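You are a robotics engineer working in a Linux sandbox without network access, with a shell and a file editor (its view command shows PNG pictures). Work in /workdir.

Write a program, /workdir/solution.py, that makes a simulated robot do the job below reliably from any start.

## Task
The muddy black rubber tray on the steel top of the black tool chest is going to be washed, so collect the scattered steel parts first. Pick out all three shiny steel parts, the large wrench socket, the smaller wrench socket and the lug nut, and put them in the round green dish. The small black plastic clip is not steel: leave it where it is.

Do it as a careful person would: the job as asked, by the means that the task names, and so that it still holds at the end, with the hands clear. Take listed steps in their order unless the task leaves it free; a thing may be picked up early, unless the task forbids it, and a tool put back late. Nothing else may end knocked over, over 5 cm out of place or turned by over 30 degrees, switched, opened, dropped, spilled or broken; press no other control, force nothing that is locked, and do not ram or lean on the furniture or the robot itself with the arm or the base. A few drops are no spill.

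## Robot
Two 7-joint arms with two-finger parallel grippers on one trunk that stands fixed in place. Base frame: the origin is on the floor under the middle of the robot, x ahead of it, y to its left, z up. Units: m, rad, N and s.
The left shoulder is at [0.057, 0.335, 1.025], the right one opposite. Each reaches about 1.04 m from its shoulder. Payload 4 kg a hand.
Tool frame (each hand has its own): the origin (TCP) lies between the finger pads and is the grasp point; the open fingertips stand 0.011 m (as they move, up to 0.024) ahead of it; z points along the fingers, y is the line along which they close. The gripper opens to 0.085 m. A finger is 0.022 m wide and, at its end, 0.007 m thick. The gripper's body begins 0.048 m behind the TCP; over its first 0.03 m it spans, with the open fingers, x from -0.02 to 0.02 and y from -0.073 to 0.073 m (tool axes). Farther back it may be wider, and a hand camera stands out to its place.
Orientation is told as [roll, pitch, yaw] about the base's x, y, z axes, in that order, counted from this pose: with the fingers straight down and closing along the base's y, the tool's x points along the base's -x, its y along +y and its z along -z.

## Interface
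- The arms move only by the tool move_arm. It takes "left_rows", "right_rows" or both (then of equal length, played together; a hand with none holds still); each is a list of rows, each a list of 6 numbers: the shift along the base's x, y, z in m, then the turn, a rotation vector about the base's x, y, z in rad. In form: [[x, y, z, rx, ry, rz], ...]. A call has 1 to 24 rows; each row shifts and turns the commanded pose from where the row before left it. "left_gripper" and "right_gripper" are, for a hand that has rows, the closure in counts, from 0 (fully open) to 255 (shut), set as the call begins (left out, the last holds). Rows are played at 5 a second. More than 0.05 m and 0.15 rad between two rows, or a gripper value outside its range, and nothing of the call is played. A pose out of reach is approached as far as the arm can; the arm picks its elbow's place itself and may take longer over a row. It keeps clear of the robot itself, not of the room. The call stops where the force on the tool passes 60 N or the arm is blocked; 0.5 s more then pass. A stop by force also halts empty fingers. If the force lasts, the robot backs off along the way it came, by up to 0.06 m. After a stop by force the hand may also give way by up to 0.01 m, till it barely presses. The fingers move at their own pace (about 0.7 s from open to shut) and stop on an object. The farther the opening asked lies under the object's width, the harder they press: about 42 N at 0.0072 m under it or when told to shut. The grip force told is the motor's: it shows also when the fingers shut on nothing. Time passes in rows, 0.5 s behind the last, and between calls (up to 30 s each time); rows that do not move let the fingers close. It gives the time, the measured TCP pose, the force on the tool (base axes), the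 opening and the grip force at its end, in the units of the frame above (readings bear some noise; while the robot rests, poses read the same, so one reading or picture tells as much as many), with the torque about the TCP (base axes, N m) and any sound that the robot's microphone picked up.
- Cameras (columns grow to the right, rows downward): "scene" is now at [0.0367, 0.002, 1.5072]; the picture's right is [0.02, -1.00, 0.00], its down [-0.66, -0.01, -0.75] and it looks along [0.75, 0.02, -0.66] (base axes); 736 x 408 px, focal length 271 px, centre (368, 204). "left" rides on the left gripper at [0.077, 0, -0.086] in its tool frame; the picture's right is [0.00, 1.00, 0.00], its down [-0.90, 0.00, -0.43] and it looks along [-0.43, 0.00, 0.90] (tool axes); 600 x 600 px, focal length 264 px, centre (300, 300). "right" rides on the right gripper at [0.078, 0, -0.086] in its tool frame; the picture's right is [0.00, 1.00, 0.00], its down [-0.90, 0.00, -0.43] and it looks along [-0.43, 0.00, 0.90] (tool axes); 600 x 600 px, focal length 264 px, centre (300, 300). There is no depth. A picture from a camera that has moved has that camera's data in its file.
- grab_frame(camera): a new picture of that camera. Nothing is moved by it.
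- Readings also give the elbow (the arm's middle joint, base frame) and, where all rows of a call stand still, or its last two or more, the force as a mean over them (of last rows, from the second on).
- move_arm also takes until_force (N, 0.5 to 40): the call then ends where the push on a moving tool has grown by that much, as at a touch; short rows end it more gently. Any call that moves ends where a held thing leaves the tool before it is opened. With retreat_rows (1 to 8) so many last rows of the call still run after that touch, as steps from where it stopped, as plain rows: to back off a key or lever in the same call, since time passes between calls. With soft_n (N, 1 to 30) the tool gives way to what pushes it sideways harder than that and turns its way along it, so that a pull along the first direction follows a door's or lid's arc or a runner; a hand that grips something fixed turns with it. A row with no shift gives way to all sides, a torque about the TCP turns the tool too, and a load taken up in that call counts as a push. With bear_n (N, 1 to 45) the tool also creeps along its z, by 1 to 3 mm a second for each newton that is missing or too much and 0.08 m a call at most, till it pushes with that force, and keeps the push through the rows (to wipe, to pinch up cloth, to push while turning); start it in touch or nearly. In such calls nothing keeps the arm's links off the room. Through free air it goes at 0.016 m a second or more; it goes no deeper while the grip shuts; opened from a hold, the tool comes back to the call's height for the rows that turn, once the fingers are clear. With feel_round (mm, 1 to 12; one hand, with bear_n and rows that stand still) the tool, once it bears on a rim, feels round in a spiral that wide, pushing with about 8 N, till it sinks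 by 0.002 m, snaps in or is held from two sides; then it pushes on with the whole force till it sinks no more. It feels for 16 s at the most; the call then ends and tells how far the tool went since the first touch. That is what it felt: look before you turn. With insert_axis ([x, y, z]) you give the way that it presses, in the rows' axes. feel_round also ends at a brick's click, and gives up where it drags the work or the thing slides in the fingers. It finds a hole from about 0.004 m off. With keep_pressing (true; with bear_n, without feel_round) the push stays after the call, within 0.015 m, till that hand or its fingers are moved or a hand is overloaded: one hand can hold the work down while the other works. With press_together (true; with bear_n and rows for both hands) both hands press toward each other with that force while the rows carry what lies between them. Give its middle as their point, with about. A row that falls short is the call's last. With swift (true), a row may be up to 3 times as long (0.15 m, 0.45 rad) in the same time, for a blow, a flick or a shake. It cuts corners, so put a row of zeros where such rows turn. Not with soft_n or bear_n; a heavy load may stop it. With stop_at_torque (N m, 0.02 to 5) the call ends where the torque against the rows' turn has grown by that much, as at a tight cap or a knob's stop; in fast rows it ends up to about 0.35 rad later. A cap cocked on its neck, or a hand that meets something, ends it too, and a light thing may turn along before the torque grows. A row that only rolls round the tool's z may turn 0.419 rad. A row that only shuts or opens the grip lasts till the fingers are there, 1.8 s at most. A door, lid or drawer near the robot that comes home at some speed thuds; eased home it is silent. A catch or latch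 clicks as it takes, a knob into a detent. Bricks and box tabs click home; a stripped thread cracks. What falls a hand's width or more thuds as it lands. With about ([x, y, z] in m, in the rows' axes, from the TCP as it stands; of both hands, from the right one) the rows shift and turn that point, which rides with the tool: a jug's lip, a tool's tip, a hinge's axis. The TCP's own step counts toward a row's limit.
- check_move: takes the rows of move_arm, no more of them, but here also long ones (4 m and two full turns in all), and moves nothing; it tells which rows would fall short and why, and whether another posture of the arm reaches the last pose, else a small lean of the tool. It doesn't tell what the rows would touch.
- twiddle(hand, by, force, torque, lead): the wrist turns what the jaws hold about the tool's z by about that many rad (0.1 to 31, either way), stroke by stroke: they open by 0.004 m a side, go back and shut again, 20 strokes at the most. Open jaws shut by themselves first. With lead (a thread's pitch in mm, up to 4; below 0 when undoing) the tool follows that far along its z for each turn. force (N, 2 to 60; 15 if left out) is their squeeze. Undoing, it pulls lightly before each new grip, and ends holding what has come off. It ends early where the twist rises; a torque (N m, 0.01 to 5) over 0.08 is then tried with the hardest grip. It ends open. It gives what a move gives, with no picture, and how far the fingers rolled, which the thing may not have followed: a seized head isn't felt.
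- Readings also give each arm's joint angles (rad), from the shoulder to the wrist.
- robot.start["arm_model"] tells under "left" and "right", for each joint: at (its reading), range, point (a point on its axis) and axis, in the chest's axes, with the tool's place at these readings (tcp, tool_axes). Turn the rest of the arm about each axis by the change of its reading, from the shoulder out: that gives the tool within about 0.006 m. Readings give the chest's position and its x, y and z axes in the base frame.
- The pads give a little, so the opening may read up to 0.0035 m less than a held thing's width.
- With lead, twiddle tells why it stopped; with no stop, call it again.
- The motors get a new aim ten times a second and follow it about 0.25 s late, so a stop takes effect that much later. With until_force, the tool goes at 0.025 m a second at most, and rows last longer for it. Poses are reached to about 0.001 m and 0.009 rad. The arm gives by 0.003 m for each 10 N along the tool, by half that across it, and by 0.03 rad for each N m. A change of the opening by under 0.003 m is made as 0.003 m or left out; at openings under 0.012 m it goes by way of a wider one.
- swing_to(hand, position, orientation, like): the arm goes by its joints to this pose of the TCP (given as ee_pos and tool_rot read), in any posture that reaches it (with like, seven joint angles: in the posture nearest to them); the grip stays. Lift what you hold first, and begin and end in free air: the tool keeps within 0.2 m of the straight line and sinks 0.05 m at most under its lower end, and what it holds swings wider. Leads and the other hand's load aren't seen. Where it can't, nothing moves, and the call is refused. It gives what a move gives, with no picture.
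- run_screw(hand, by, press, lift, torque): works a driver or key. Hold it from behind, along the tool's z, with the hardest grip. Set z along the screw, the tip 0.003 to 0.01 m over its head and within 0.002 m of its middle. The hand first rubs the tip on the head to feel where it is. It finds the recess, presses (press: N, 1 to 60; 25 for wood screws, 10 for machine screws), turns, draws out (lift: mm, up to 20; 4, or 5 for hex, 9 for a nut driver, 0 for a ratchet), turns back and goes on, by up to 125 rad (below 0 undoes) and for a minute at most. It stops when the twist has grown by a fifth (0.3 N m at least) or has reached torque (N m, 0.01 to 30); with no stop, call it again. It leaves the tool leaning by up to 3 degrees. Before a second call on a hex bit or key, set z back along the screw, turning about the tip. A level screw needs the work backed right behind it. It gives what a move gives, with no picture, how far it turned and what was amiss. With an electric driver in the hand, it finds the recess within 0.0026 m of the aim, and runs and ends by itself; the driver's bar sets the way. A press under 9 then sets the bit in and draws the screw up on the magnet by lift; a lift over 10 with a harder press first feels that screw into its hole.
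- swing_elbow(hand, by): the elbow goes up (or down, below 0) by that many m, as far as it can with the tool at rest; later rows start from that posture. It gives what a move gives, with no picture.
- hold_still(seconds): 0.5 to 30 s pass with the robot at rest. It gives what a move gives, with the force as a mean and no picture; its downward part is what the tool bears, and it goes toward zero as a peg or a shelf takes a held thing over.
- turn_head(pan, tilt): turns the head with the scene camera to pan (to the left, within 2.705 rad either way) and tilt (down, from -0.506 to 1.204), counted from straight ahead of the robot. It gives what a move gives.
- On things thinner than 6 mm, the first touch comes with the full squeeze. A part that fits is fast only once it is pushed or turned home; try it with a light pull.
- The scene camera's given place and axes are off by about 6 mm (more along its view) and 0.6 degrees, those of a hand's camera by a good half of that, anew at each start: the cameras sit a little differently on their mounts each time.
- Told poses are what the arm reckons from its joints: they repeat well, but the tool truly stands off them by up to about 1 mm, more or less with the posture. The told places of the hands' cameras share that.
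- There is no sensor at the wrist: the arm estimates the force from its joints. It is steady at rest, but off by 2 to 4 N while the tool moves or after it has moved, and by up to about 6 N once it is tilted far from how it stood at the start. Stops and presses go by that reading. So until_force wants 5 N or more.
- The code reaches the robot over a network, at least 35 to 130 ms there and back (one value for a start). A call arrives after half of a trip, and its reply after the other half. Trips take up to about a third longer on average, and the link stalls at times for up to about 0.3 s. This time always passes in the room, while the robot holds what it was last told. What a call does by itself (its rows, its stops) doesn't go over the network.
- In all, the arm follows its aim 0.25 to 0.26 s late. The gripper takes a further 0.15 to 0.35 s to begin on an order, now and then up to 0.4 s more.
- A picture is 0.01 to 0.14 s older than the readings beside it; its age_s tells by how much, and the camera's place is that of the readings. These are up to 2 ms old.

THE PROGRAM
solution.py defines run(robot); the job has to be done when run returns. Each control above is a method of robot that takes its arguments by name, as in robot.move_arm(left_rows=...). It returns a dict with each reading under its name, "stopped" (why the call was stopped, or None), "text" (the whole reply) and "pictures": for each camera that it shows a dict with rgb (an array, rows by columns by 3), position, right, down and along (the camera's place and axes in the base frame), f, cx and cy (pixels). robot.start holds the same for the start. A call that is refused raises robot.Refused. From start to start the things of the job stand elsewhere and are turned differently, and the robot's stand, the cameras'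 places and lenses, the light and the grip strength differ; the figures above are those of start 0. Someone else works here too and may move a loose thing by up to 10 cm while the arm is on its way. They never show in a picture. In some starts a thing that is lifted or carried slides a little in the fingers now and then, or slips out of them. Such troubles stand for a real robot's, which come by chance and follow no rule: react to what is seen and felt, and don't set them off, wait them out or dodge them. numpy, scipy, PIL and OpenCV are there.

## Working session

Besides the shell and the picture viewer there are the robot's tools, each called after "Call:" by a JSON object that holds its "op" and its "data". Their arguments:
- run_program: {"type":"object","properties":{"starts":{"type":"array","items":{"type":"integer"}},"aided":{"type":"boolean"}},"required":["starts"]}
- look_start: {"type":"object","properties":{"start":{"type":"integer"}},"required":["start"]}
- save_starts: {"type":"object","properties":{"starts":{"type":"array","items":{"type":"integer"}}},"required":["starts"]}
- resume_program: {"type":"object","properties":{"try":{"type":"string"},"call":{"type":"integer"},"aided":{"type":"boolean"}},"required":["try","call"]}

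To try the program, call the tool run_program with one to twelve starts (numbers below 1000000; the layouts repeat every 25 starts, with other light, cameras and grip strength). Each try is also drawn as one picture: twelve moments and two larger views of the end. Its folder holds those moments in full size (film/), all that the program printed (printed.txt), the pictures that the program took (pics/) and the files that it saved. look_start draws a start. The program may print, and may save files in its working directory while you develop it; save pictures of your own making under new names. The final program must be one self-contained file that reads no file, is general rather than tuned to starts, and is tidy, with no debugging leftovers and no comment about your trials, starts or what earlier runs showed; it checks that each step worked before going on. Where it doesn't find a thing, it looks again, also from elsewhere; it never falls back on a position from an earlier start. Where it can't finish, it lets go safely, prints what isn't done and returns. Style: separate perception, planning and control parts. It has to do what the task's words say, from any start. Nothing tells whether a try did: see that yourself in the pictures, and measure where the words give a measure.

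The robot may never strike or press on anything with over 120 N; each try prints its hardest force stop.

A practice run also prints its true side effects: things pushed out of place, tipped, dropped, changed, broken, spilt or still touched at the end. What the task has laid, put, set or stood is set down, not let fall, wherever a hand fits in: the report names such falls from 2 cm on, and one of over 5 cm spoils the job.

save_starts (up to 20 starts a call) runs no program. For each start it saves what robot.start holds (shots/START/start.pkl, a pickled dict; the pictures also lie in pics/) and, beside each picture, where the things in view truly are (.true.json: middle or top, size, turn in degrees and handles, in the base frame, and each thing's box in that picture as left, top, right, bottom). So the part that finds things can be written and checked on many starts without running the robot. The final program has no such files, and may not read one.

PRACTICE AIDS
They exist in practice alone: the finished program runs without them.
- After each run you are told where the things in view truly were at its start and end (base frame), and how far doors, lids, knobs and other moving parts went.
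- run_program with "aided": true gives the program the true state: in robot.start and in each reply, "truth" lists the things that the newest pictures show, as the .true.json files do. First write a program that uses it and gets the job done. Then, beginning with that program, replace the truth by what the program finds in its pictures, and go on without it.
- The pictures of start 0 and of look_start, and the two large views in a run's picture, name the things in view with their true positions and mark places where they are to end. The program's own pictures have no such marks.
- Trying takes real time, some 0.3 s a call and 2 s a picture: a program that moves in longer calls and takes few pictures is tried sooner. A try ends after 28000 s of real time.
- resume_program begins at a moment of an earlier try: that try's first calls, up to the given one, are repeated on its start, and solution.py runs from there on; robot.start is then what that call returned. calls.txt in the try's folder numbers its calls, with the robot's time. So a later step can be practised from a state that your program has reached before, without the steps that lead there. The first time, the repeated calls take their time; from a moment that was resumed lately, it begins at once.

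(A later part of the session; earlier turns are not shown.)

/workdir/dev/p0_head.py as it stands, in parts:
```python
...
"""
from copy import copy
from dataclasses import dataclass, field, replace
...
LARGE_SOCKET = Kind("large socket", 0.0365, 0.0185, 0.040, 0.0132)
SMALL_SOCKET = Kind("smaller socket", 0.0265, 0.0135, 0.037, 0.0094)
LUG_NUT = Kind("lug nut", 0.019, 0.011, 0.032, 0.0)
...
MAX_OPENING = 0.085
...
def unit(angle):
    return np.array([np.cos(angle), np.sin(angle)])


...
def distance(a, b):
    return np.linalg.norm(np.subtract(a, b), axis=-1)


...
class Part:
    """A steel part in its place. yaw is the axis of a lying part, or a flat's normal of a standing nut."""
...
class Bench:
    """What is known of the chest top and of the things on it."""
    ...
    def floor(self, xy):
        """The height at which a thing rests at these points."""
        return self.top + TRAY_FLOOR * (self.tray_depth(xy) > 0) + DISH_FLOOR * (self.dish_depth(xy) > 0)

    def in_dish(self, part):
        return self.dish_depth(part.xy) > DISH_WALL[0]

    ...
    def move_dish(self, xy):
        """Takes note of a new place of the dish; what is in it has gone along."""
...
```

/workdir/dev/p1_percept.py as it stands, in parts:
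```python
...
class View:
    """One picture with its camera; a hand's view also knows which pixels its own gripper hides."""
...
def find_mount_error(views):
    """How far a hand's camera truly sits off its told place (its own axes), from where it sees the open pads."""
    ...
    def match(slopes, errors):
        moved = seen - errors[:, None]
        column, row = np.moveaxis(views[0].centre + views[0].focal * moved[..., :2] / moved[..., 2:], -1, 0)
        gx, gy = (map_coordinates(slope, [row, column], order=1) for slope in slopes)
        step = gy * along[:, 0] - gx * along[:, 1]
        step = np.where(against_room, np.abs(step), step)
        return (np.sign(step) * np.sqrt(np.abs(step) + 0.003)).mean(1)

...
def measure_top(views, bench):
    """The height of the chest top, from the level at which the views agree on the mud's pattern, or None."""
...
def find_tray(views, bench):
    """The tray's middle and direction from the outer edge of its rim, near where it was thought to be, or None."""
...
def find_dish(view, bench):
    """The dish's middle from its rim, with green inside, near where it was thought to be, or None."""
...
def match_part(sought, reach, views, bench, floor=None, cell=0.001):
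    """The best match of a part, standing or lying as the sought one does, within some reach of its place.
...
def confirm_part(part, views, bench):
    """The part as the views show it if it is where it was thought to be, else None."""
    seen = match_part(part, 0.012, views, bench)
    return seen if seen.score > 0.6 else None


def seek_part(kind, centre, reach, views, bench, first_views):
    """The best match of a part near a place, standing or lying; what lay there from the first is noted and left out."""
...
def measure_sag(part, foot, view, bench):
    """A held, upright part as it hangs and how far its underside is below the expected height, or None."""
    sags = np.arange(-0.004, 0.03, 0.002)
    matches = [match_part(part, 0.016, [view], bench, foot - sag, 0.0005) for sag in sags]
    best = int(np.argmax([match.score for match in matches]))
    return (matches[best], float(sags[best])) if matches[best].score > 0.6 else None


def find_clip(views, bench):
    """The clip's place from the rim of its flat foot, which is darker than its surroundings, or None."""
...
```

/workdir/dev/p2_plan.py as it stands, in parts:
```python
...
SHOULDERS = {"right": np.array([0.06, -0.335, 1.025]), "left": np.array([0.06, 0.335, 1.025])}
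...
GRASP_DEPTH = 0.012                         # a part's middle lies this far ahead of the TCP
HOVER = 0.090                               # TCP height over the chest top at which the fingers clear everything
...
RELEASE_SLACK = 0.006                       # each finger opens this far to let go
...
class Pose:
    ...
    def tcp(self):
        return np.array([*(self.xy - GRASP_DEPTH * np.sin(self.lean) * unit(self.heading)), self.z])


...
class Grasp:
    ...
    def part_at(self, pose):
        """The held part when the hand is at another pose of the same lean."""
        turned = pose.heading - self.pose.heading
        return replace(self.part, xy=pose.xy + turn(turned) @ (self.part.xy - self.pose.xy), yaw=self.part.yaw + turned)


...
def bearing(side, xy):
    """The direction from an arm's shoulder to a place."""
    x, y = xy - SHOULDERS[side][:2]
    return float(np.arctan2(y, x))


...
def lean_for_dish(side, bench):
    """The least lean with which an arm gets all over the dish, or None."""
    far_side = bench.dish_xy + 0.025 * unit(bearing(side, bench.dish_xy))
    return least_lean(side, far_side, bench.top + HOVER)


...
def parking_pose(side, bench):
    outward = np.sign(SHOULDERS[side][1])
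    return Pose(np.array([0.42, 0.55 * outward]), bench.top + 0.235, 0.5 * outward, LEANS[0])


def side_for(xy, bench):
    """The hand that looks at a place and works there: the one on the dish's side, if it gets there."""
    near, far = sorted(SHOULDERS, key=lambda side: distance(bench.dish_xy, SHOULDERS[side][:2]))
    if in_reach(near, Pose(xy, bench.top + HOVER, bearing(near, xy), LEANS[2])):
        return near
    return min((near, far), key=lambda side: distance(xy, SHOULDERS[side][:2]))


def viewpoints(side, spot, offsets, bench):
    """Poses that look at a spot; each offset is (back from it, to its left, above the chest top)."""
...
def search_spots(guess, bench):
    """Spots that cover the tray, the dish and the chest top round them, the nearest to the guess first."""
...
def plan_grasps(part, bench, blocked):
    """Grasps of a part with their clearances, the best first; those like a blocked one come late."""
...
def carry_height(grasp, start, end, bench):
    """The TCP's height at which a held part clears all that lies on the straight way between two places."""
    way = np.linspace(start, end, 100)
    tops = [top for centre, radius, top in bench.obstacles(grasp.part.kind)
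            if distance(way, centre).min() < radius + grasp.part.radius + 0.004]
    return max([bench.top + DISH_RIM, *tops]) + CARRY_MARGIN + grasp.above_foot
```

View /workdir/a.png

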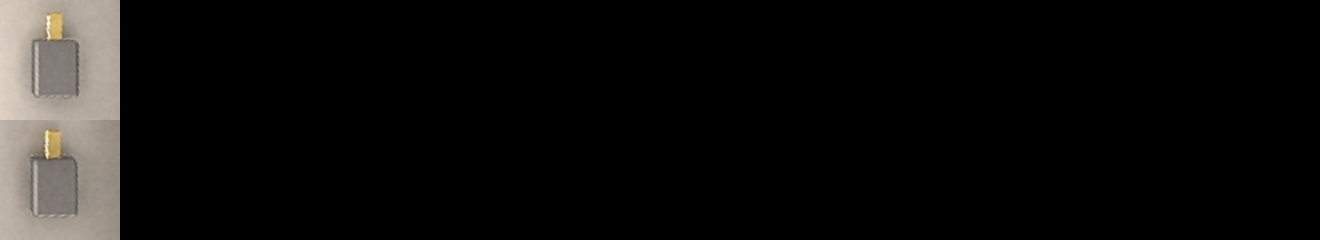

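```bash
cd /workdir/dev; cat > p3_control.py <<'E'


# ======================================================================================
# Control
# ======================================================================================

TOOL_AT_ZERO = np.diag([-1.0, 1.0, -1.0])
ELBOW_UP = [-0.5, 0.2, 0.0, 1.2, 0.0, 1.2, 0.0]
MAX_ROWS = 24
HEAD_POSES = ((0.0, 0.65), (-0.4, 0.65), (0.4, 0.65), (0.0, 0.95), (0.0, 0.35))

# Sets of views of a spot: (back from it, to its left, above the chest top).
TRAY_VIEWS = (((0.17, -0.06, 0.155), (0.12, 0.08, 0.155), (0.04, 0.0, 0.155)),
              ((0.20, 0.05, 0.165), (0.12, -0.10, 0.155), (0.06, 0.05, 0.165)))
DISH_VIEWS = ((0.07, 0.0, 0.150), (0.16, 0.10, 0.155), (0.27, 0.04, 0.155))
WIDE_VIEWS = ((0.12, -0.04, 0.140), (0.10, 0.04, 0.140), (0.02, 0.0, 0.140))
CLOSE_VIEWS = ((0.06, -0.03, 0.100), (0.04, 0.03, 0.100))

ORDER = (SMALL_SOCKET, LUG_NUT, LARGE_SOCKET)       # the large socket needs the middle of the dish, so it is last
MAX_TRIES = 9


class Setback(Exception):
    """A step has not worked out; its weight is the number of tries that it uses up."""

    def __init__(self, what, weight=1):
        super().__init__(what)
        self.weight = weight


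class Arm:
    """One arm with its gripper and camera."""

    def __init__(self, robot, side):
        self.robot, self.side, self.readings = robot, side, robot.start
        self.pad_views = [View(robot.start["pictures"][side], tool=self.tool)]
        self.mount_error = np.zeros(3)
        self.parked = False
        self.grasp = None

    @property
    def position(self):
        return np.array(self.readings[f"{self.side}_ee_pos"])

    @property
    def axes(self):
        return Rotation.from_euler("xyz", self.readings[f"{self.side}_tool_rot"]).as_matrix() @ TOOL_AT_ZERO

    @property
    def tool(self):
        return self.position, self.axes

    @property
    def opening(self):
        return self.readings[f"{self.side}_gripper_width"]

    @property
    def holding(self):
        return self.opening > 0.012 and self.readings[f"{self.side}_grip_force"] > 5

    @property
    def between_pads(self):
        return (self.position + GRASP_DEPTH * self.axes[:, 2])[:2]

    def _row_to(self, position, axes):
        return np.concatenate([position - self.position, Rotation.from_matrix(axes @ self.axes.T).as_rotvec()])

    def _play(self, rows, opening=None, **options):
        if opening is not None:
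            options[f"{self.side}_gripper"] = int(np.clip(255 * (1 - opening / MAX_OPENING), 0, 255))
        self.readings = self.robot.move_arm(**{f"{self.side}_rows": rows}, **options)
        self.parked = False
        return self.readings["stopped"]

    def move(self, position, axes, step=0.04, **options):
        """Goes straight to a pose of the tool; gives the reason if it was stopped on the way."""
        whole = self._row_to(position, axes)
        count = int(max(np.linalg.norm(whole[:3]) / step, np.linalg.norm(whole[3:]) / 0.12)) + 1
        for played in range(0, count, MAX_ROWS):
            stopped = self._play([(whole / count).tolist()] * min(MAX_ROWS, count - played), **options)
            if stopped:
                return stopped
        return None

    def rise(self, z):
        if self.position[2] < z - 0.003:
            self.move(np.array([*self.position[:2], z]), self.axes, 0.02)

    def set_opening(self, opening):
        self._play([[0.0] * 6], opening)

    def wait(self):
        self.readings = self.robot.hold_still(seconds=0.5)

    def reaches(self, first, second):
        """Whether the arm can go to one pose and on from there to another of the same orientation."""
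        rows = [self._row_to(first.tcp, first.axes).tolist(), [*(second.tcp - first.tcp).tolist(), 0.0, 0.0, 0.0]]
        return "fall short" not in self.robot.check_move(**{f"{self.side}_rows": rows})["text"]

    def travel(self, pose, bench):
        """Takes the empty hand up, opens it and goes over everything to a pose."""
        self.rise(bench.top + HOVER)
        stopped = self.move(pose.tcp, pose.axes, opening=MAX_OPENING)
        if stopped:
            raise Setback(f"the {self.side} hand was stopped on its way: {stopped}")

    def unfold(self, bench):
        """Brings the hand from its first pose to the parking pose, with the camera on top."""
        pose = parking_pose(self.side, bench)
        orientation = Rotation.from_matrix(pose.axes @ TOOL_AT_ZERO).as_euler("xyz").tolist()
        try:
            self.readings = self.robot.swing_to(hand=self.side, position=pose.tcp.tolist(), orientation=orientation,
                                                like=ELBOW_UP)
        except self.robot.Refused:
            self.travel(pose, bench)
        self.parked = True

    def park(self, bench):
        if not self.parked:
            self.travel(parking_pose(self.side, bench), bench)
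            self.parked = True

    def _snap(self):
        """Takes a picture at rest; the first few with open fingers also show how the camera sits on its mount."""
        self.wait()
        picture = self.robot.grab_frame(camera=self.side)["pictures"][self.side]
        if self.opening > MAX_OPENING - 0.002 and len(self.pad_views) < 4:
            self.pad_views.append(View(picture, tool=self.tool))
            self.mount_error = find_mount_error(self.pad_views)
        return picture, self.tool, self.opening

    def look(self):
        picture, tool, opening = self._snap()
        return View(picture, self.mount_error, tool, opening)

    def look_from(self, poses, bench):
        shots = []
        for pose in poses:
            self.travel(pose, bench)
            shots.append(self._snap())
        return [View(picture, self.mount_error, tool, opening) for picture, tool, opening in shots]


class Job:
    """The steps of the job, each of which checks its outcome and raises a Setback where it is amiss."""

    def __init__(self, robot):
        self.robot = robot
        self.arms = {side: Arm(robot, side) for side in SHOULDERS}
        self.bench = Bench()
        self.first_views = []       # the chest top before anything was carried over it
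        self.blocked = []           # grasps that have failed
        self.set_down = set()       # kinds that were last let go of on the dish's floor
        self.in_dish = set()        # kinds that were seen in the dish since

    # ---- looking ---------------------------------------------------------------------

    def take_arm(self, side):
        """One arm, after the other has made way."""
        for arm in self.arms.values():
            if arm.side != side:
                arm.park(self.bench)
        return self.arms[side]

    def look_at(self, spot, offsets):
        arm = self.take_arm(side_for(spot, self.bench))
        return arm.look_from(viewpoints(arm.side, spot, offsets, self.bench), self.bench)

    def look_round(self, spot):
        """What a spotting function finds with the head camera, which looks about until it does."""
        for pan, tilt in HEAD_POSES:
            self.robot.turn_head(pan=pan, tilt=tilt)
            found = spot(View(self.robot.grab_frame(camera="scene")["pictures"]["scene"]), self.bench.top)
            if found is not None:
                return found
        return None

    def update_dish(self, views):
        """Takes the dish's place from the nearest view that shows it; tells whether one did."""
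        for view in sorted(views, key=lambda view: distance(view.position[:2], self.bench.dish_xy)):
            xy = find_dish(view, self.bench) if distance(view.position[:2], self.bench.dish_xy) < 0.25 else None
            if xy is not None:
                self.bench.move_dish(xy)
                return True
        return False

    def survey_tray(self):
        """Measures the chest's height and the tray, and finds the clip and the parts that stand on it."""
        bench, missing = self.bench, [kind for kind in ORDER if kind not in self.set_down]
        for offsets in TRAY_VIEWS:
            views = self.look_at(bench.tray_xy, offsets)
            bench.top = measure_top(views, bench) or bench.top
            tray = find_tray(views, bench)
            bench.tray_xy, bench.tray_yaw = tray or (bench.tray_xy, bench.tray_yaw)
            for kind in sorted(missing, key=lambda kind: -kind.width):
                part = match_part(Part(kind, bench.tray_xy), 0.22, views, bench)
                if part.score >= 1:
                    bench.parts[kind] = part
                    missing.remove(kind)
            self.update_clip(views)
            if tray and not missing and bench.clip_xy is not None:
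                break
        return views

    def update_clip(self, views):
        xy = find_clip(views, self.bench)
        if xy is not None:
            self.bench.clip_xy = xy

    def prepare(self):
        bench = self.bench
        for arm in self.arms.values():
            arm.unfold(bench)
        tray, bench.dish_xy = self.look_round(spot_tray), self.look_round(spot_dish)
        if tray is None or bench.dish_xy is None:
            raise Setback("the tray or the dish was not found")
        bench.tray_xy, bench.tray_yaw = tray
        dish_views = self.look_at(bench.dish_xy, DISH_VIEWS)
        self.first_views = dish_views + self.survey_tray()
        self.update_dish(dish_views)

    def inspect(self, kind, spot, offsets):
        """The best match of a part round a spot, and the views that show it."""
        views = self.look_at(spot, offsets)
        self.update_dish(views)
        return seek_part(kind, spot, 0.13, views, self.bench, self.first_views), views

    def locate(self, kind):
        """Finds a part from close by: first where it is thought to be, then farther and farther off."""
        bench = self.bench
        known = bench.parts.get(kind, Part(kind, bench.tray_xy))
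        if known.score > 0:
            views = self.look_at(known.xy, CLOSE_VIEWS)
            part = match_part(known, 0.012, views, bench)
            if part.score >= (0.6 if kind in self.set_down else 1):
                return self.note(part, views)
        likeliest = replace(known, score=0.0)
        for spot in search_spots(known.xy, bench):
            part, views = self.inspect(kind, spot, WIDE_VIEWS)
            if part.score > 0.7:
                part, views = self.inspect(kind, part.xy, CLOSE_VIEWS)
            if part.score >= 1:
                return self.note(part, views)
            likeliest = max(likeliest, part, key=lambda match: match.score)
        if likeliest.score < 0.75:
            raise Setback(f"the {kind.name} was not found", 5)
        return self.note(likeliest, [])

    def note(self, part, views):
        """Takes note of a part's place, and of the things next to it, which may have been moved as well."""
        bench = self.bench
        bench.parts[part.kind] = part
        if views:
            for other in list(bench.parts.values()):
                if other.kind != part.kind and distance(other.xy, part.xy) < 0.07:
                    seen = confirm_part(other, views, bench)
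                    seen = seen or seek_part(other.kind, other.xy, 0.06, views, bench, self.first_views)
                    bench.parts[other.kind] = seen if seen.score > 0.6 else other
            self.update_clip(views)
        return part

    # ---- handling --------------------------------------------------------------------

    def hover_pose(self, pose):
        return replace(pose, z=self.bench.top + HOVER)

    def choose_grasp(self, part, least_room):
        """The best grasp that leaves the fingers enough room and that an arm can reach, or None."""
        roomy = [grasp for room, grasp in plan_grasps(part, self.bench, self.blocked) if room >= least_room]
        asked = set()
        for grasp in roomy:
            if (grasp.side, grasp.pose.heading) not in asked:
                asked.add((grasp.side, grasp.pose.heading))
                if self.take_arm(grasp.side).reaches(self.hover_pose(grasp.pose), grasp.pose):
                    return grasp
        return None

    def pick(self, arm, grasp):
        bench, name = self.bench, grasp.part.kind.name
        arm.travel(self.hover_pose(grasp.pose), bench)
        part = match_part(grasp.part, 0.012, [arm.look()], bench)
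        if part.score < 0.6 * min(grasp.part.score, 1):
            raise Setback(f"the {name} is not under the hand")
        if not part.lying:
            grasp = replace(grasp, part=part, pose=replace(grasp.pose, xy=grasp.pose.xy + part.xy - grasp.part.xy))
        pose = grasp.pose
        arm.set_opening(grasp.opening)
        arm.move(replace(pose, z=pose.z + 0.045).tcp, pose.axes, 0.02)
        arm.move(pose.tcp, pose.axes, 0.02, until_force=8)
        self.blocked.append(grasp)
        if distance(arm.position, pose.tcp) > 0.006:
            raise Setback(f"the fingers met something beside the {name}")
        arm.set_opening(0.0)
        if not arm.holding or not -0.004 < arm.opening - grasp.width < 0.0045:
            arm.set_opening(grasp.opening)
            raise Setback(f"the fingers did not close on the {name}")
        self.blocked.pop()
        self.set_down.discard(part.kind)
        arm.grasp = replace(grasp, above_foot=grasp.above_foot + arm.position[2] - pose.z)

    def check_hold(self, arm):
        if not arm.holding:
            kind, arm.grasp = arm.grasp.part.kind, None
            self.bench.parts[kind] = Part(kind, arm.between_pads)
            raise Setback(f"the {kind.name} slipped from the fingers")

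    def carry(self, arm, pose):
        """Takes the held part straight to a pose, as long as it stays in the fingers."""
        for _ in range(3):
            stopped = arm.move(pose.tcp, pose.axes, 0.02)
            self.check_hold(arm)
            if not stopped:
                return
        raise Setback(f"the {arm.side} hand was stopped on its way: {stopped}")

    def look_at_hold(self, arm):
        """Looks at how the held part hangs, since it may have slid; gives the view."""
        view = arm.look()
        self.check_hold(arm)
        grasp, ahead = arm.grasp, arm.axes[:2, 2]
        here = replace(grasp.pose, xy=arm.between_pads, z=arm.position[2], heading=np.arctan2(ahead[1], ahead[0]))
        hold = None if grasp.part.lying else measure_sag(grasp.part_at(here), here.z - grasp.above_foot, view, self.bench)
        if hold is not None:
            arm.grasp = replace(grasp, pose=here, part=hold[0], above_foot=grasp.above_foot + max(hold[1] - 0.003, 0))
        return view

    def go_over(self, arm, pose):
        """Carries the held part, as low as is safe, to above a pose."""
        if pose is None:
            raise Setback(f"no place for the {arm.grasp.part.kind.name} is in reach")
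        z = carry_height(arm.grasp, arm.between_pads, pose.xy, self.bench)
        if z > arm.position[2] + 0.003:
            arm.rise(z)
            self.check_hold(arm)
        self.carry(arm, replace(pose, z=max(z, arm.position[2])))

    def lower(self, arm, pose):
        """Lowers the held part until it bears on something; tells whether that is the floor."""
        for _ in range(3):
            stopped = arm.move(replace(pose, z=pose.z - 0.007).tcp, pose.axes, 0.01, until_force=6)
            self.check_hold(arm)
            if not stopped or "left the tool" not in stopped:
                break
        return arm.position[2] < pose.z + 0.014

    def let_go(self, arm, pose):
        part, arm.grasp = arm.grasp.part_at(pose), None
        self.bench.parts[part.kind] = replace(part, score=1.0)
        arm.set_opening(arm.opening + 2 * RELEASE_SLACK)
        arm.rise(self.bench.top + HOVER)

    def deliver(self, arm, to_dish):
        """Lifts the held part and sets it down in the dish or, for the other hand to take over, on the tray."""
        plan, kind, shunned = plan_into_dish if to_dish else plan_onto_tray, arm.grasp.part.kind, []
        for _ in range(3):
            arm.rise(carry_height(arm.grasp, arm.between_pads, arm.between_pads, self.bench))
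            self.check_hold(arm)
            self.look_at_hold(arm)
            self.go_over(arm, plan(arm.grasp, self.bench, shunned))
            view = self.look_at_hold(arm)
            if to_dish and not self.update_dish([view]):
                self.find_dish_again(arm)
            pose = plan(arm.grasp, self.bench, shunned)
            self.go_over(arm, pose)
            if self.lower(arm, pose):
                self.let_go(arm, pose)
                if to_dish:
                    self.set_down.add(kind)
                return
            shunned.append(pose.xy)
        raise Setback(f"the {kind.name} met something on its way down")

    def find_dish_again(self, arm):
        """Looks for the dish from higher up and farther back, with the part still in the hand."""
        back = -0.08 * unit(bearing(arm.side, arm.between_pads))
        arm.move(arm.position + (*back, 0.04), arm.axes, 0.02)
        if not self.update_dish([self.look_at_hold(arm)]):
            xy = self.look_round(spot_dish)
            if xy is not None:
                self.bench.move_dish(xy)
            raise Setback("the dish is not where it was")

    def free_hands(self):
        """After a setback: sets down what a hand still holds, on the tray or else where it is, and lifts the hands."""
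        for arm in self.arms.values():
            try:
                if arm.grasp is not None:
                    self.deliver(arm, to_dish=False)
            except Setback:
                if arm.grasp is not None:
                    arm.move(np.array([*arm.position[:2], self.bench.top + 0.02]), arm.axes, 0.01, until_force=6)
                    self.let_go(arm, replace(arm.grasp.pose, xy=arm.between_pads))
            arm.rise(self.bench.top + HOVER)

    # ---- the whole job ---------------------------------------------------------------

    def advance(self, kind):
        """Looks at a part and, unless it has been set down in the dish, takes it there or a stage nearer."""
        part = self.locate(kind)
        there = self.bench.in_dish(part)
        grasp = None if there and kind in self.set_down else self.choose_grasp(part, 0.003 if there else -0.002)
        if grasp is not None:
            arm = self.take_arm(grasp.side)
            self.pick(arm, grasp)
            for_dish = lean_for_dish(arm.side, self.bench)
            self.deliver(arm, to_dish=for_dish is not None and for_dish <= grasp.pose.lean)
        elif there:
            self.in_dish.add(kind)
        else:
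            raise Setback(f"there is no room to grip the {kind.name}", 3)

    def check_dish(self):
        """A last look: a part that the dish no longer shows has to be looked for again."""
        views = self.look_at(self.bench.dish_xy, CLOSE_VIEWS)
        self.update_dish(views)
        for kind in list(self.in_dish):
            seen = confirm_part(self.bench.parts[kind], views, self.bench)
            if seen is None or not self.bench.in_dish(seen):
                self.in_dish.remove(kind)

    def collect(self):
        tries, checks = dict.fromkeys(ORDER, 0), 2
        while True:
            waiting = [kind for kind in ORDER if kind not in self.in_dish and tries[kind] < MAX_TRIES]
            if not waiting:
                if not checks:
                    return
                checks -= 1
                before = len(self.in_dish)
                self.check_dish()
                if len(self.in_dish) == before:
                    return
                continue
            kind = min(waiting, key=lambda kind: tries[kind] // 5)
            try:
                self.advance(kind)
                tries[kind] += 0.5
            except Setback as setback:
                print(f"Looking again: {setback}.")
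                tries[kind] += setback.weight
                self.free_hands()


def run(robot):
    job = Job(robot)
    try:
        job.prepare()
        job.collect()
    except (Setback, robot.Refused) as trouble:
        print(f"Stopped: {trouble}.")
        job.free_hands()
    for arm in job.arms.values():
        with suppress(Setback, robot.Refused):
            arm.park(job.bench)
    left = [kind.name for kind in ORDER if kind not in job.in_dish]
    print(f"Not done, not seen in the dish: {', '.join(left)}." if left else "All three steel parts are in the dish.")
E
sed -i 's/^from copy import copy/from contextlib import suppress\nfrom copy import copy/' p0_head.py
cat > trace.py <<'E'


# ---- development tracing ----
import pickle as _pk, time as _tm
_LOG=[]
def _fmt(x):
    if isinstance(x,Part): return f"{x.kind.name}{np.round(x.xy,4)}{' LYING' if x.lying else ''} yaw {np.degrees(x.yaw):.0f} s {x.score:.2f}"
    if isinstance(x,Pose): return f"P{np.round(x.xy,3)} z {x.z:.3f} h {np.degrees(x.heading):.0f} l {np.degrees(x.lean):.0f}"
    if isinstance(x,Grasp): return f"G {x.side} {_fmt(x.pose)} w {x.width} o {x.opening} af {x.above_foot:.4f}"
    if isinstance(x,np.ndarray): return str(np.round(x,4))
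    if isinstance(x,(tuple,list)): return '('+', '.join(_fmt(y) for y in x[:3])+')'
    if isinstance(x,float): return f"{x:.4f}"
    return '' if isinstance(x,View) else str(x)
def _trace(name):
    f=globals()[name]
    def g(*a,**k):
        r=f(*a,**k); print('  ',name,_fmt(r)); return r
    globals()[name]=g
for _n in ('spot_tray','spot_dish','measure_top','find_tray','find_dish','find_clip','measure_sag','plan_release','seek_part','confirm_part'): _trace(_n)
def _tracem(cls,name):
    f=getattr(cls,name)
    def g(s,*a,**k):
        r=f(s,*a,**k); print(name,_fmt(r),*[f"| {x.side} {np.round(x.position,4)} w {x.opening} t {x.readings['time']}" for x in a if isinstance(x,Arm)]); return r
    setattr(cls,name,g)
for _n in ('locate','choose_grasp','pick','lower'): _tracem(Job,_n)
_run=run
class _Rob:
    def __init__(s,r): s._r=r; s._last=r.start
    def __getattr__(s,n):
        f=getattr(s._r,n)
        if n in('start','Refused'): return f
        def g(**k):
            r=f(**k)
            if n=='grab_frame':
                c=k['camera']; L=s._last
                _LOG.append(dict(cam=c,pic=r['pictures'][c],truth=r.get('truth'),tag='',time=L['time'],pose=None if c=='scene' else (np.array(L[c+'_ee_pos']),Rotation.from_euler('xyz',L[c+'_tool_rot']).as_matrix()@TOOL_AT_ZERO),width=L.get(c+'_gripper_width')))
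                if r.get('truth'):
                    T={t['name']+str(min(t['size'])):(t['centre'],t['tilt'],t['yaw']) for t in r['truth'] if t['name'] in('socket','lug nut','detergent dish','trim clip','molded floor liner')}
                    for q,v in T.items():
                        o=s.__dict__.setdefault('_T',{}).get(q)
                        if o is None or np.linalg.norm(np.subtract(o[0],v[0]))>0.0025 and v[0][2]<1.05: print('      TRUTH',len(_LOG)-1,q,v); s._T[q]=v
            elif n=='check_move':
                if 'short' in r['text']: print('      check',r['text'][:150])
            else:
                s._last=r
                if r['stopped'] or 'reach' in r['text']: print('      !',n,r['time'],(r['stopped'] or r['text'])[:90])
            return r
        return g
def run(robot):
    t=_tm.process_time()
    try: _run(_Rob(robot))
    finally:
        print('cpu',round(_tm.process_time()-t),'pictures',len(_LOG)); _pk.dump(_LOG,open('log.pkl','wb'))
E
cat > build.sh <<'E'
cd /workdir/dev
cat p0_head.py p1_percept.py p2_plan.py p3_control.py > ../solution.py
[ "$1" = t ] && cat trace.py >> ../solution.py
cd ..; python -c "import solution" && wc -l solution.py
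E
sh build.sh t
```

```text
1273 solution.py
```

Call:
{"op": "run_program", "data": {"starts": [25,26], "aided": true}}

```text
start 25: the program ran to its end; ended at 228 s after 169 calls; force stops 0; side effects: none; picture: runs/008_start25/film.png
truly, at the start (base frame, m): socket middle [0.685, 0.24, 1.043], turned -90.0 degrees; detergent dish middle [0.795, -0.273, 1.031], turned 137.0 degrees; socket middle [0.605, 0.01, 1.041], turned -90.0 degrees; lug nut middle [0.695, 0.12, 1.039], turned -90.0 degrees; chest key middle [0.57, -0.259, 1.02], turned -90.0 degrees; chest lock knob middle [0.479, -0.035, 0.947], turned to 0.0 degrees (shut 0.0, open 90.0); trim clip middle [0.585, 0.16, 1.032], turned -90.0 degrees
truly, at the end (base frame, m): socket middle [0.772, -0.248, 1.04], turned -163.0 degrees; detergent dish middle [0.795, -0.273, 1.031], turned 137.0 degrees; socket middle [0.819, -0.282, 1.038], turned -129.0 degrees; lug nut middle [0.781, -0.276, 1.036], turned -131.0 degrees; chest key middle [0.57, -0.259, 1.02], turned -90.0 degrees
truly, parts that move: chest lock knob turns from 0 (shut) to 90 (open) degrees: 0 at the start, 0 to 0 on the way, 0 at the end; wide top chest drawer slides from 0 (shut) to 464 (open) mm: 0 at the start, 0 to 0 on the way, 0 at the end; tablet power key slides from 0 (shut) to 3 (open) mm: -0 at the start, -0 to -0 on the way, -0 at the end; tablet screen turns from 0 (shut) to 115 (open) degrees: 110.1 at the start, 110.1 to 110.1 on the way, 110.1 at the end; first right chest drawer slides from 0 (shut) to 464 (open) mm: 0 at the start, 0 to 0 on the way, 0 at the end; first left chest drawer slides from 0 (shut) to 464 (open) mm: 0 at the start, 0 to 0 on the way, 0 at the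 end
l 35
      ! move_arm 137.2 stopped in row 6 (right hand): the force on the tool changed by as much as was asked; the 
lower True | right [ 0.7801 -0.2763  1.0479] w 0.0212 t 137.2
      TRUTH 26 lug nut0.019 ([0.78, -0.276, 1.036], 0, -131.0)
   confirm_part smaller socket[ 0.8222 -0.2821] yaw 0 s 2.00
   find_clip None
locate lug nut[ 0.784 -0.276] yaw 53 s 1.60
   find_clip None
locate large socket[0.6888 0.2415] yaw 0 s 2.11
choose_grasp G right P[0.689 0.242] z 1.050 h 43 l 40 w 0.0365 o 0.065 af 0.0283
pick None | right [0.6828 0.2369 1.049 ] w 0.0357 t 161.9
   measure_sag (large socket[0.6885 0.2416] yaw 0 s 1.71, 0.0020)
   plan_release P[ 0.789 -0.275] z 1.046 h 5 l 40
   measure_sag (large socket[ 0.7889 -0.2758] yaw 0 s 1.72, 0.0080)
   find_dish [ 0.7995 -0.2742]
   plan_release P[ 0.786 -0.275] z 1.051 h 5 l 40
      ! move_arm 179.5 stopped in row 4 (right hand): the force on the tool changed by as much as was asked; the 
lower False | right [ 0.7788 -0.2751  1.0833] w 0.0351 t 179.5
   measure_sag (large socket[ 0.7845 -0.2752] yaw 0 s 1.69, 0.0020)
   plan_release P[ 0.825 -0.284] z 1.051 h -15 l 40
   measure_sag (large socket[ 0.8238 -0.2838] yaw 0 s 1.84, 0.0020)
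   find_dish None
   measure_sag (large socket[ 0.7433 -0.289 ] yaw 0 s 1.55, 0.0060)
   find_dish [ 0.8005 -0.2752]
   plan_release P[ 0.823 -0.282] z 1.054 h -15 l 40
      ! move_arm 196.1 stopped in row 7 (right hand): the force on the tool changed by as much as was asked; the 
lower False | right [ 0.8159 -0.2803  1.0913] w 0.0351 t 196.1
   measure_sag (large socket[ 0.821  -0.2821] yaw 0 s 1.67, 0.0020)
   plan_release P[ 0.772 -0.3  ] z 1.054 h 45 l 40
   measure_sag (large socket[ 0.7713 -0.3023] yaw 0 s 1.60, 0.0020)
   find_dish [ 0.7995 -0.2722]
   plan_release P[ 0.771 -0.249] z 1.054 h -35 l 40
      ! move_arm 210.9 stopped in row 7 (right hand): the force on the tool changed by as much as was asked; the 
lower True | right [ 0.7651 -0.2448  1.0645] w 0.0351 t 210.9
      TRUTH 38 socket0.037 ([0.772, -0.248, 1.04], 0, -163.0)
   confirm_part smaller socket[ 0.8232 -0.2821] yaw 0 s 2.05
   confirm_part lug nut[ 0.785 -0.277] yaw 53 s 1.48
   find_clip None
locate large socket[ 0.7762 -0.2479] yaw 0 s 1.61
   find_dish [ 0.7995 -0.2742]
   confirm_part lug nut[ 0.784 -0.277] yaw 53 s 1.28
   confirm_part smaller socket[ 0.8232 -0.2821] yaw 0 s 2.02
   confirm_part large socket[ 0.7752 -0.2479] yaw 0 s 1.78
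All three steel parts are in the dish.
cpu 21 pictures 42

start 26: the program ran to its end; ended at 200 s after 152 calls; force stops 0; side effects: none; picture: runs/008_start26/film.png
truly, at the start (base frame, m): socket middle [0.713, 0.29, 1.043], turned -90.0 degrees; detergent dish middle [0.812, -0.278, 1.031], turned -138.0 degrees; socket middle [0.633, 0.06, 1.041], turned -90.0 degrees; lug nut middle [0.723, 0.17, 1.039], turned -90.0 degrees; chest key middle [0.52, -0.209, 1.02], turned -90.0 degrees; chest lock knob middle [0.429, 0.015, 0.947], turned to 0.0 degrees (shut 0.0, open 90.0)
truly, at the end (base frame, m): socket middle [0.802, -0.281, 1.04], turned -131.0 degrees; detergent dish middle [0.812, -0.278, 1.031], turned -138.0 degrees; socket middle [0.837, -0.299, 1.038], turned -132.0 degrees; lug nut middle [0.831, -0.256, 1.036], turned -129.0 degrees; chest key middle [0.52, -0.209, 1.02], turned -90.0 degrees; trim clip middle [0.613, 0.21, 1.032], turned -90.0 degrees
truly, parts that move: chest lock knob turns from 0 (shut) to 90 (open) degrees: 0 at the start, 0 to 0 on the way, 0 at the end; wide top chest drawer slides from 0 (shut) to 464 (open) mm: 0 at the start, 0 to 0 on the way, 0 at the end; tablet power key slides from 0 (shut) to 3 (open) mm: -0 at the start, -0 to -0 on the way, -0 at the end; tablet screen turns from 0 (shut) to 115 (open) degrees: 110.1 at the start, 110.1 to 110.1 on the way, 110.1 at the end; first right chest drawer slides from 0 (shut) to 464 (open) mm: 0 at the start, 0 to 0 on the way, 0 at the end; first left chest drawer slides from 0 (shut) to 464 (open) mm: 0 at the start, 0 to 0 on the way, 0 at the end
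 s 1.31, 0.0280)
   plan_release P[ 0.838 -0.3  ] z 1.072 h 2 l 35
   measure_sag (smaller socket[ 0.8387 -0.3027] yaw 0 s 1.86, 0.0080)
   find_dish [ 0.8144 -0.2804]
   plan_release P[ 0.837 -0.299] z 1.077 h 3 l 35
      ! move_arm 93.6 stopped in row 6 (right hand): the force on the tool changed by as much as was asked; the 
lower True | right [ 0.8311 -0.2999  1.0787] w 0.026 t 93.6
      TRUTH 19 socket0.027 ([0.837, -0.298, 1.038], 0, -132.0)
   find_clip None
locate smaller socket[ 0.8397 -0.3007] yaw 0 s 1.88
   find_clip None
locate lug nut[0.7254 0.1685] yaw 30 s 1.91
choose_grasp G right P[0.725 0.169] z 1.050 h 57 l 40 w 0.019 o 0.05 af 0.0292
pick None | right [0.7208 0.163  1.0504] w 0.022 t 118.0
   measure_sag (lug nut[0.7264 0.1699] yaw 30 s 1.78, 0.0000)
   plan_release P[ 0.831 -0.257] z 1.047 h 6 l 40
   measure_sag (lug nut[ 0.8327 -0.2594] yaw 53 s 1.53, 0.0020)
   find_dish [ 0.8154 -0.2804]
   plan_release P[ 0.832 -0.257] z 1.047 h 6 l 40
      ! move_arm 133.2 stopped in row 6 (right hand): the force on the tool changed by as much as was asked; the 
lower True | right [ 0.8253 -0.2583  1.048 ] w 0.0212 t 133.2
      TRUTH 26 lug nut0.019 ([0.831, -0.256, 1.036], 0, -129.0)
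   confirm_part smaller socket[ 0.8397 -0.3017] yaw 0 s 1.88
   find_clip None
locate lug nut[ 0.8331 -0.2587] yaw 53 s 1.76
   find_clip None
locate large socket[0.7124 0.2905] yaw 0 s 2.13
choose_grasp G right P[0.712 0.291] z 1.048 h 44 l 50 w 0.0365 o 0.065 af 0.0268
pick None | right [0.7099 0.2838 1.0481] w 0.0352 t 166.1
   measure_sag (large socket[0.7167 0.2886] yaw 0 s 1.69, 0.0060)
   plan_release P[ 0.805 -0.281] z 1.048 h 4 l 50
   measure_sag (large socket[ 0.8057 -0.2827] yaw 0 s 1.57, 0.0020)
   find_dish [ 0.8154 -0.2814]
   plan_release P[ 0.805 -0.282] z 1.048 h 4 l 50
      ! move_arm 184.1 stopped in row 6 (right hand): the force on the tool changed by as much as was asked; the 
lower True | right [ 0.7961 -0.2823  1.0495] w 0.0352 t 184.1
      TRUTH 33 socket0.037 ([0.802, -0.281, 1.04], 0, -131.0)
   confirm_part smaller socket[ 0.8397 -0.3017] yaw 0 s 1.87
   confirm_part lug nut[ 0.8331 -0.2587] yaw 53 s 1.77
   find_clip None
locate large socket[ 0.8048 -0.2827] yaw 0 s 1.67
   find_dish [ 0.8144 -0.2804]
   confirm_part smaller socket[ 0.8397 -0.3017] yaw 0 s 1.93
   confirm_part large socket[ 0.8048 -0.2827] yaw 0 s 1.77
   confirm_part lug nut[ 0.8331 -0.2587] yaw 53 s 1.66
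All three steel parts are in the dish.
cpu 16 pictures 37
```

```bash
cd /workdir; wc -l dev/p*.py; cat dev/p0_head.py; cat dev/build.sh; cat dev/trace.py
```

```text
  144 dev/p0_head.py
  393 dev/p1_percept.py
  227 dev/p2_plan.py
  456 dev/p3_control.py
 1220 total
"""Collect the steel parts from the muddy tray and set them down in the green dish.

Three parts: perception (pictures -> places), planning (places -> poses) and control (poses -> moves).
Units are metres and radians, in the robot's base frame unless a name says otherwise.
"""
from contextlib import suppress
from copy import copy
from dataclasses import dataclass, field, replace
from itertools import product

import cv2
import numpy as np
from scipy.ndimage import map_coordinates
from scipy.optimize import minimize
from scipy.spatial.transform import Rotation


# ======================================================================================
# The things of the job and the hand
# ======================================================================================

@dataclass(frozen=True)
class Kind:
    """A steel part: its width across flats, outer radius, length along its axis and bore's radius (0: none)."""
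    name: str
    width: float
    radius: float
    length: float
    bore: float


LARGE_SOCKET = Kind("large socket", 0.0365, 0.0185, 0.040, 0.0132)
SMALL_SOCKET = Kind("smaller socket", 0.0265, 0.0135, 0.037, 0.0094)
LUG_NUT = Kind("lug nut", 0.019, 0.011, 0.032, 0.0)

CHEST_HEIGHT = 1.016                                    # a first guess; the height is measured
WORK_AREA = ((0.30, -0.70), (1.10, 0.70))
TRAY_HALF, TRAY_CORNER = np.array([0.200, 0.130]), 0.030
TRAY_FLOOR, TRAY_MUD, TRAY_RIM = 0.007, 0.0115, 0.028   # above the chest top
TRAY_WALL = (0.012, 0.009)                              # from the outline to the inner face, at floor and rim
DISH_RADIUS = 0.067
DISH_FLOOR, DISH_RIM = 0.004, 0.031
DISH_WALL = (0.010, 0.002)
CLIP_RADIUS, CLIP_HEIGHT = 0.011, 0.019

MAX_OPENING = 0.085
PAD_HALF, PAD_LENGTH = 0.011, 0.0375


def unit(angle):
    return np.array([np.cos(angle), np.sin(angle)])


def turn(angle):
    return np.column_stack([unit(angle), unit(angle + np.pi / 2)])


def distance(a, b):
    return np.linalg.norm(np.subtract(a, b), axis=-1)


def tip_lead(opening):
    """How far the fingertips stand ahead of the TCP; they swing forward as they close."""
    return 0.024 - 0.013 * (opening / MAX_OPENING) ** 2.5


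def gripper_sections(opening):
    """Half the gripper as pad, two links and body, each by cross-sections (half width, inner y, outer y, z)."""
    inner, tip = opening / 2, tip_lead(opening)
    heel = tip - PAD_LENGTH
    return [[(PAD_HALF, inner, inner + 0.009, tip), (PAD_HALF, inner, inner + 0.020, heel)],
            [(0.020, inner, inner + 0.020, heel), (0.020, 0.007, 0.030, -0.070)],
            [(0.014, inner + 0.010, inner + 0.030, heel), (0.014, 0.030, 0.080, -0.055)],
            [(0.020, 0.0, 0.020, -0.047), (0.030, 0.0, 0.050, -0.065), (0.0, 0.0, 0.050, -0.095)]]


@dataclass(frozen=True)
class Part:
    """A steel part in its place. yaw is the axis of a lying part, or a flat's normal of a standing nut."""
    kind: Kind
    xy: np.ndarray
    lying: bool = False
    yaw: float = 0.0
    score: float = 0.0      # how well the pictures match; from 1 on it is sure

    @property
    def height(self):
        return self.kind.width if self.lying else self.kind.length

    @property
    def radius(self):
        return np.hypot(self.kind.radius, self.kind.length / 2) - 0.003 if self.lying else self.kind.radius

    def outline(self):
        """Points round the part as it is seen from above."""
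        points = unit(np.linspace(0, 2 * np.pi, 24, endpoint=False)).T
        if not self.lying:
            return self.xy + self.kind.radius * points
        return self.xy + np.clip(1.3 * points, -1, 1) * (self.kind.length / 2, self.kind.radius) @ turn(self.yaw).T


@dataclass
class Bench:
    """What is known of the chest top and of the things on it."""
    top: float = CHEST_HEIGHT
    tray_xy: np.ndarray = None
    tray_yaw: float = 0.0
    dish_xy: np.ndarray = None
    clip_xy: np.ndarray = None
    parts: dict = field(default_factory=dict)
    bystanders: list = field(default_factory=list)      # places of flat things that only look like a part

    def tray_depth(self, xy):
        """How far points lie inside the tray's outline (below 0: outside)."""
        beyond = np.abs((xy - self.tray_xy) @ turn(self.tray_yaw)) - (TRAY_HALF - TRAY_CORNER)
        return TRAY_CORNER - np.linalg.norm(np.maximum(beyond, 0), axis=-1) - np.minimum(beyond.max(-1), 0)

    def dish_depth(self, xy):
        """How far points lie inside the dish's rim (below 0: outside)."""
        return DISH_RADIUS - distance(xy, self.dish_xy)

    def floor(self, xy):
        """The height at which a thing rests at these points."""
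        return self.top + TRAY_FLOOR * (self.tray_depth(xy) > 0) + DISH_FLOOR * (self.dish_depth(xy) > 0)

    def in_dish(self, part):
        return self.dish_depth(part.xy) > DISH_WALL[0]

    def obstacles(self, ignored):
        """The small things but one kind of part, as upright cylinders (centre, radius, top)."""
        things = [(part.xy, part.radius, part.height) for part in self.parts.values() if part.kind != ignored]
        things += [(xy, 0.025, 0.010) for xy in self.bystanders]
        if self.clip_xy is not None:
            things.append((self.clip_xy, CLIP_RADIUS, CLIP_HEIGHT))
        return [(xy, radius, self.floor(xy) + height) for xy, radius, height in things]

    def move_dish(self, xy):
        """Takes note of a new place of the dish; what is in it has gone along."""
        if distance(xy, self.dish_xy) > 0.006:
            self.parts.update({kind: replace(part, xy=part.xy + xy - self.dish_xy)
                               for kind, part in self.parts.items() if self.in_dish(part)})
        self.dish_xy = xy


cd /workdir/dev
cat p0_head.py p1_percept.py p2_plan.py p3_control.py > ../solution.py
[ "$1" = t ] && cat trace.py >> ../solution.py
cd ..; python -c "import solution" && wc -l solution.py


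# ---- development tracing ----
import pickle as _pk, time as _tm
_LOG=[]
def _fmt(x):
    if isinstance(x,Part): return f"{x.kind.name}{np.round(x.xy,4)}{' LYING' if x.lying else ''} yaw {np.degrees(x.yaw):.0f} s {x.score:.2f}"
    if isinstance(x,Pose): return f"P{np.round(x.xy,3)} z {x.z:.3f} h {np.degrees(x.heading):.0f} l {np.degrees(x.lean):.0f}"
    if isinstance(x,Grasp): return f"G {x.side} {_fmt(x.pose)} w {x.width} o {x.opening} af {x.above_foot:.4f}"
    if isinstance(x,np.ndarray): return str(np.round(x,4))
    if isinstance(x,(tuple,list)): return '('+', '.join(_fmt(y) for y in x[:3])+')'
    if isinstance(x,float): return f"{x:.4f}"
    return '' if isinstance(x,View) else str(x)
def _trace(name):
    f=globals()[name]
    def g(*a,**k):
        r=f(*a,**k); print('  ',name,_fmt(r)); return r
    globals()[name]=g
for _n in ('spot_tray','spot_dish','measure_top','find_tray','find_dish','find_clip','measure_sag','plan_release','seek_part','confirm_part'): _trace(_n)
def _tracem(cls,name):
    f=getattr(cls,name)
    def g(s,*a,**k):
        r=f(s,*a,**k); print(name,_fmt(r),*[f"| {x.side} {np.round(x.position,4)} w {x.opening} t {x.readings['time']}" for x in a if isinstance(x,Arm)]); return r
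    setattr(cls,name,g)
for _n in ('locate','choose_grasp','pick','lower'): _tracem(Job,_n)
_run=run
class _Rob:
    def __init__(s,r): s._r=r; s._last=r.start
    def __getattr__(s,n):
        f=getattr(s._r,n)
        if n in('start','Refused'): return f
        def g(**k):
            r=f(**k)
            if n=='grab_frame':
                c=k['camera']; L=s._last
                _LOG.append(dict(cam=c,pic=r['pictures'][c],truth=r.get('truth'),tag='',time=L['time'],pose=None if c=='scene' else (np.array(L[c+'_ee_pos']),Rotation.from_euler('xyz',L[c+'_tool_rot']).as_matrix()@TOOL_AT_ZERO),width=L.get(c+'_gripper_width')))
                if r.get('truth'):
                    T={t['name']+str(min(t['size'])):(t['centre'],t['tilt'],t['yaw']) for t in r['truth'] if t['name'] in('socket','lug nut','detergent dish','trim clip','molded floor liner')}
                    for q,v in T.items():
                        o=s.__dict__.setdefault('_T',{}).get(q)
                        if o is None or np.linalg.norm(np.subtract(o[0],v[0]))>0.0025 and v[0][2]<1.05: print('      TRUTH',len(_LOG)-1,q,v); s._T[q]=v
            elif n=='check_move':
                if 'short' in r['text']: print('      check',r['text'][:150])
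            else:
                s._last=r
                if r['stopped'] or 'reach' in r['text']: print('      !',n,r['time'],(r['stopped'] or r['text'])[:90])
            return r
        return g
def run(robot):
    t=_tm.process_time()
    try: _run(_Rob(robot))
    finally:
        print('cpu',round(_tm.process_time()-t),'pictures',len(_LOG)); _pk.dump(_LOG,open('log.pkl','wb'))
```

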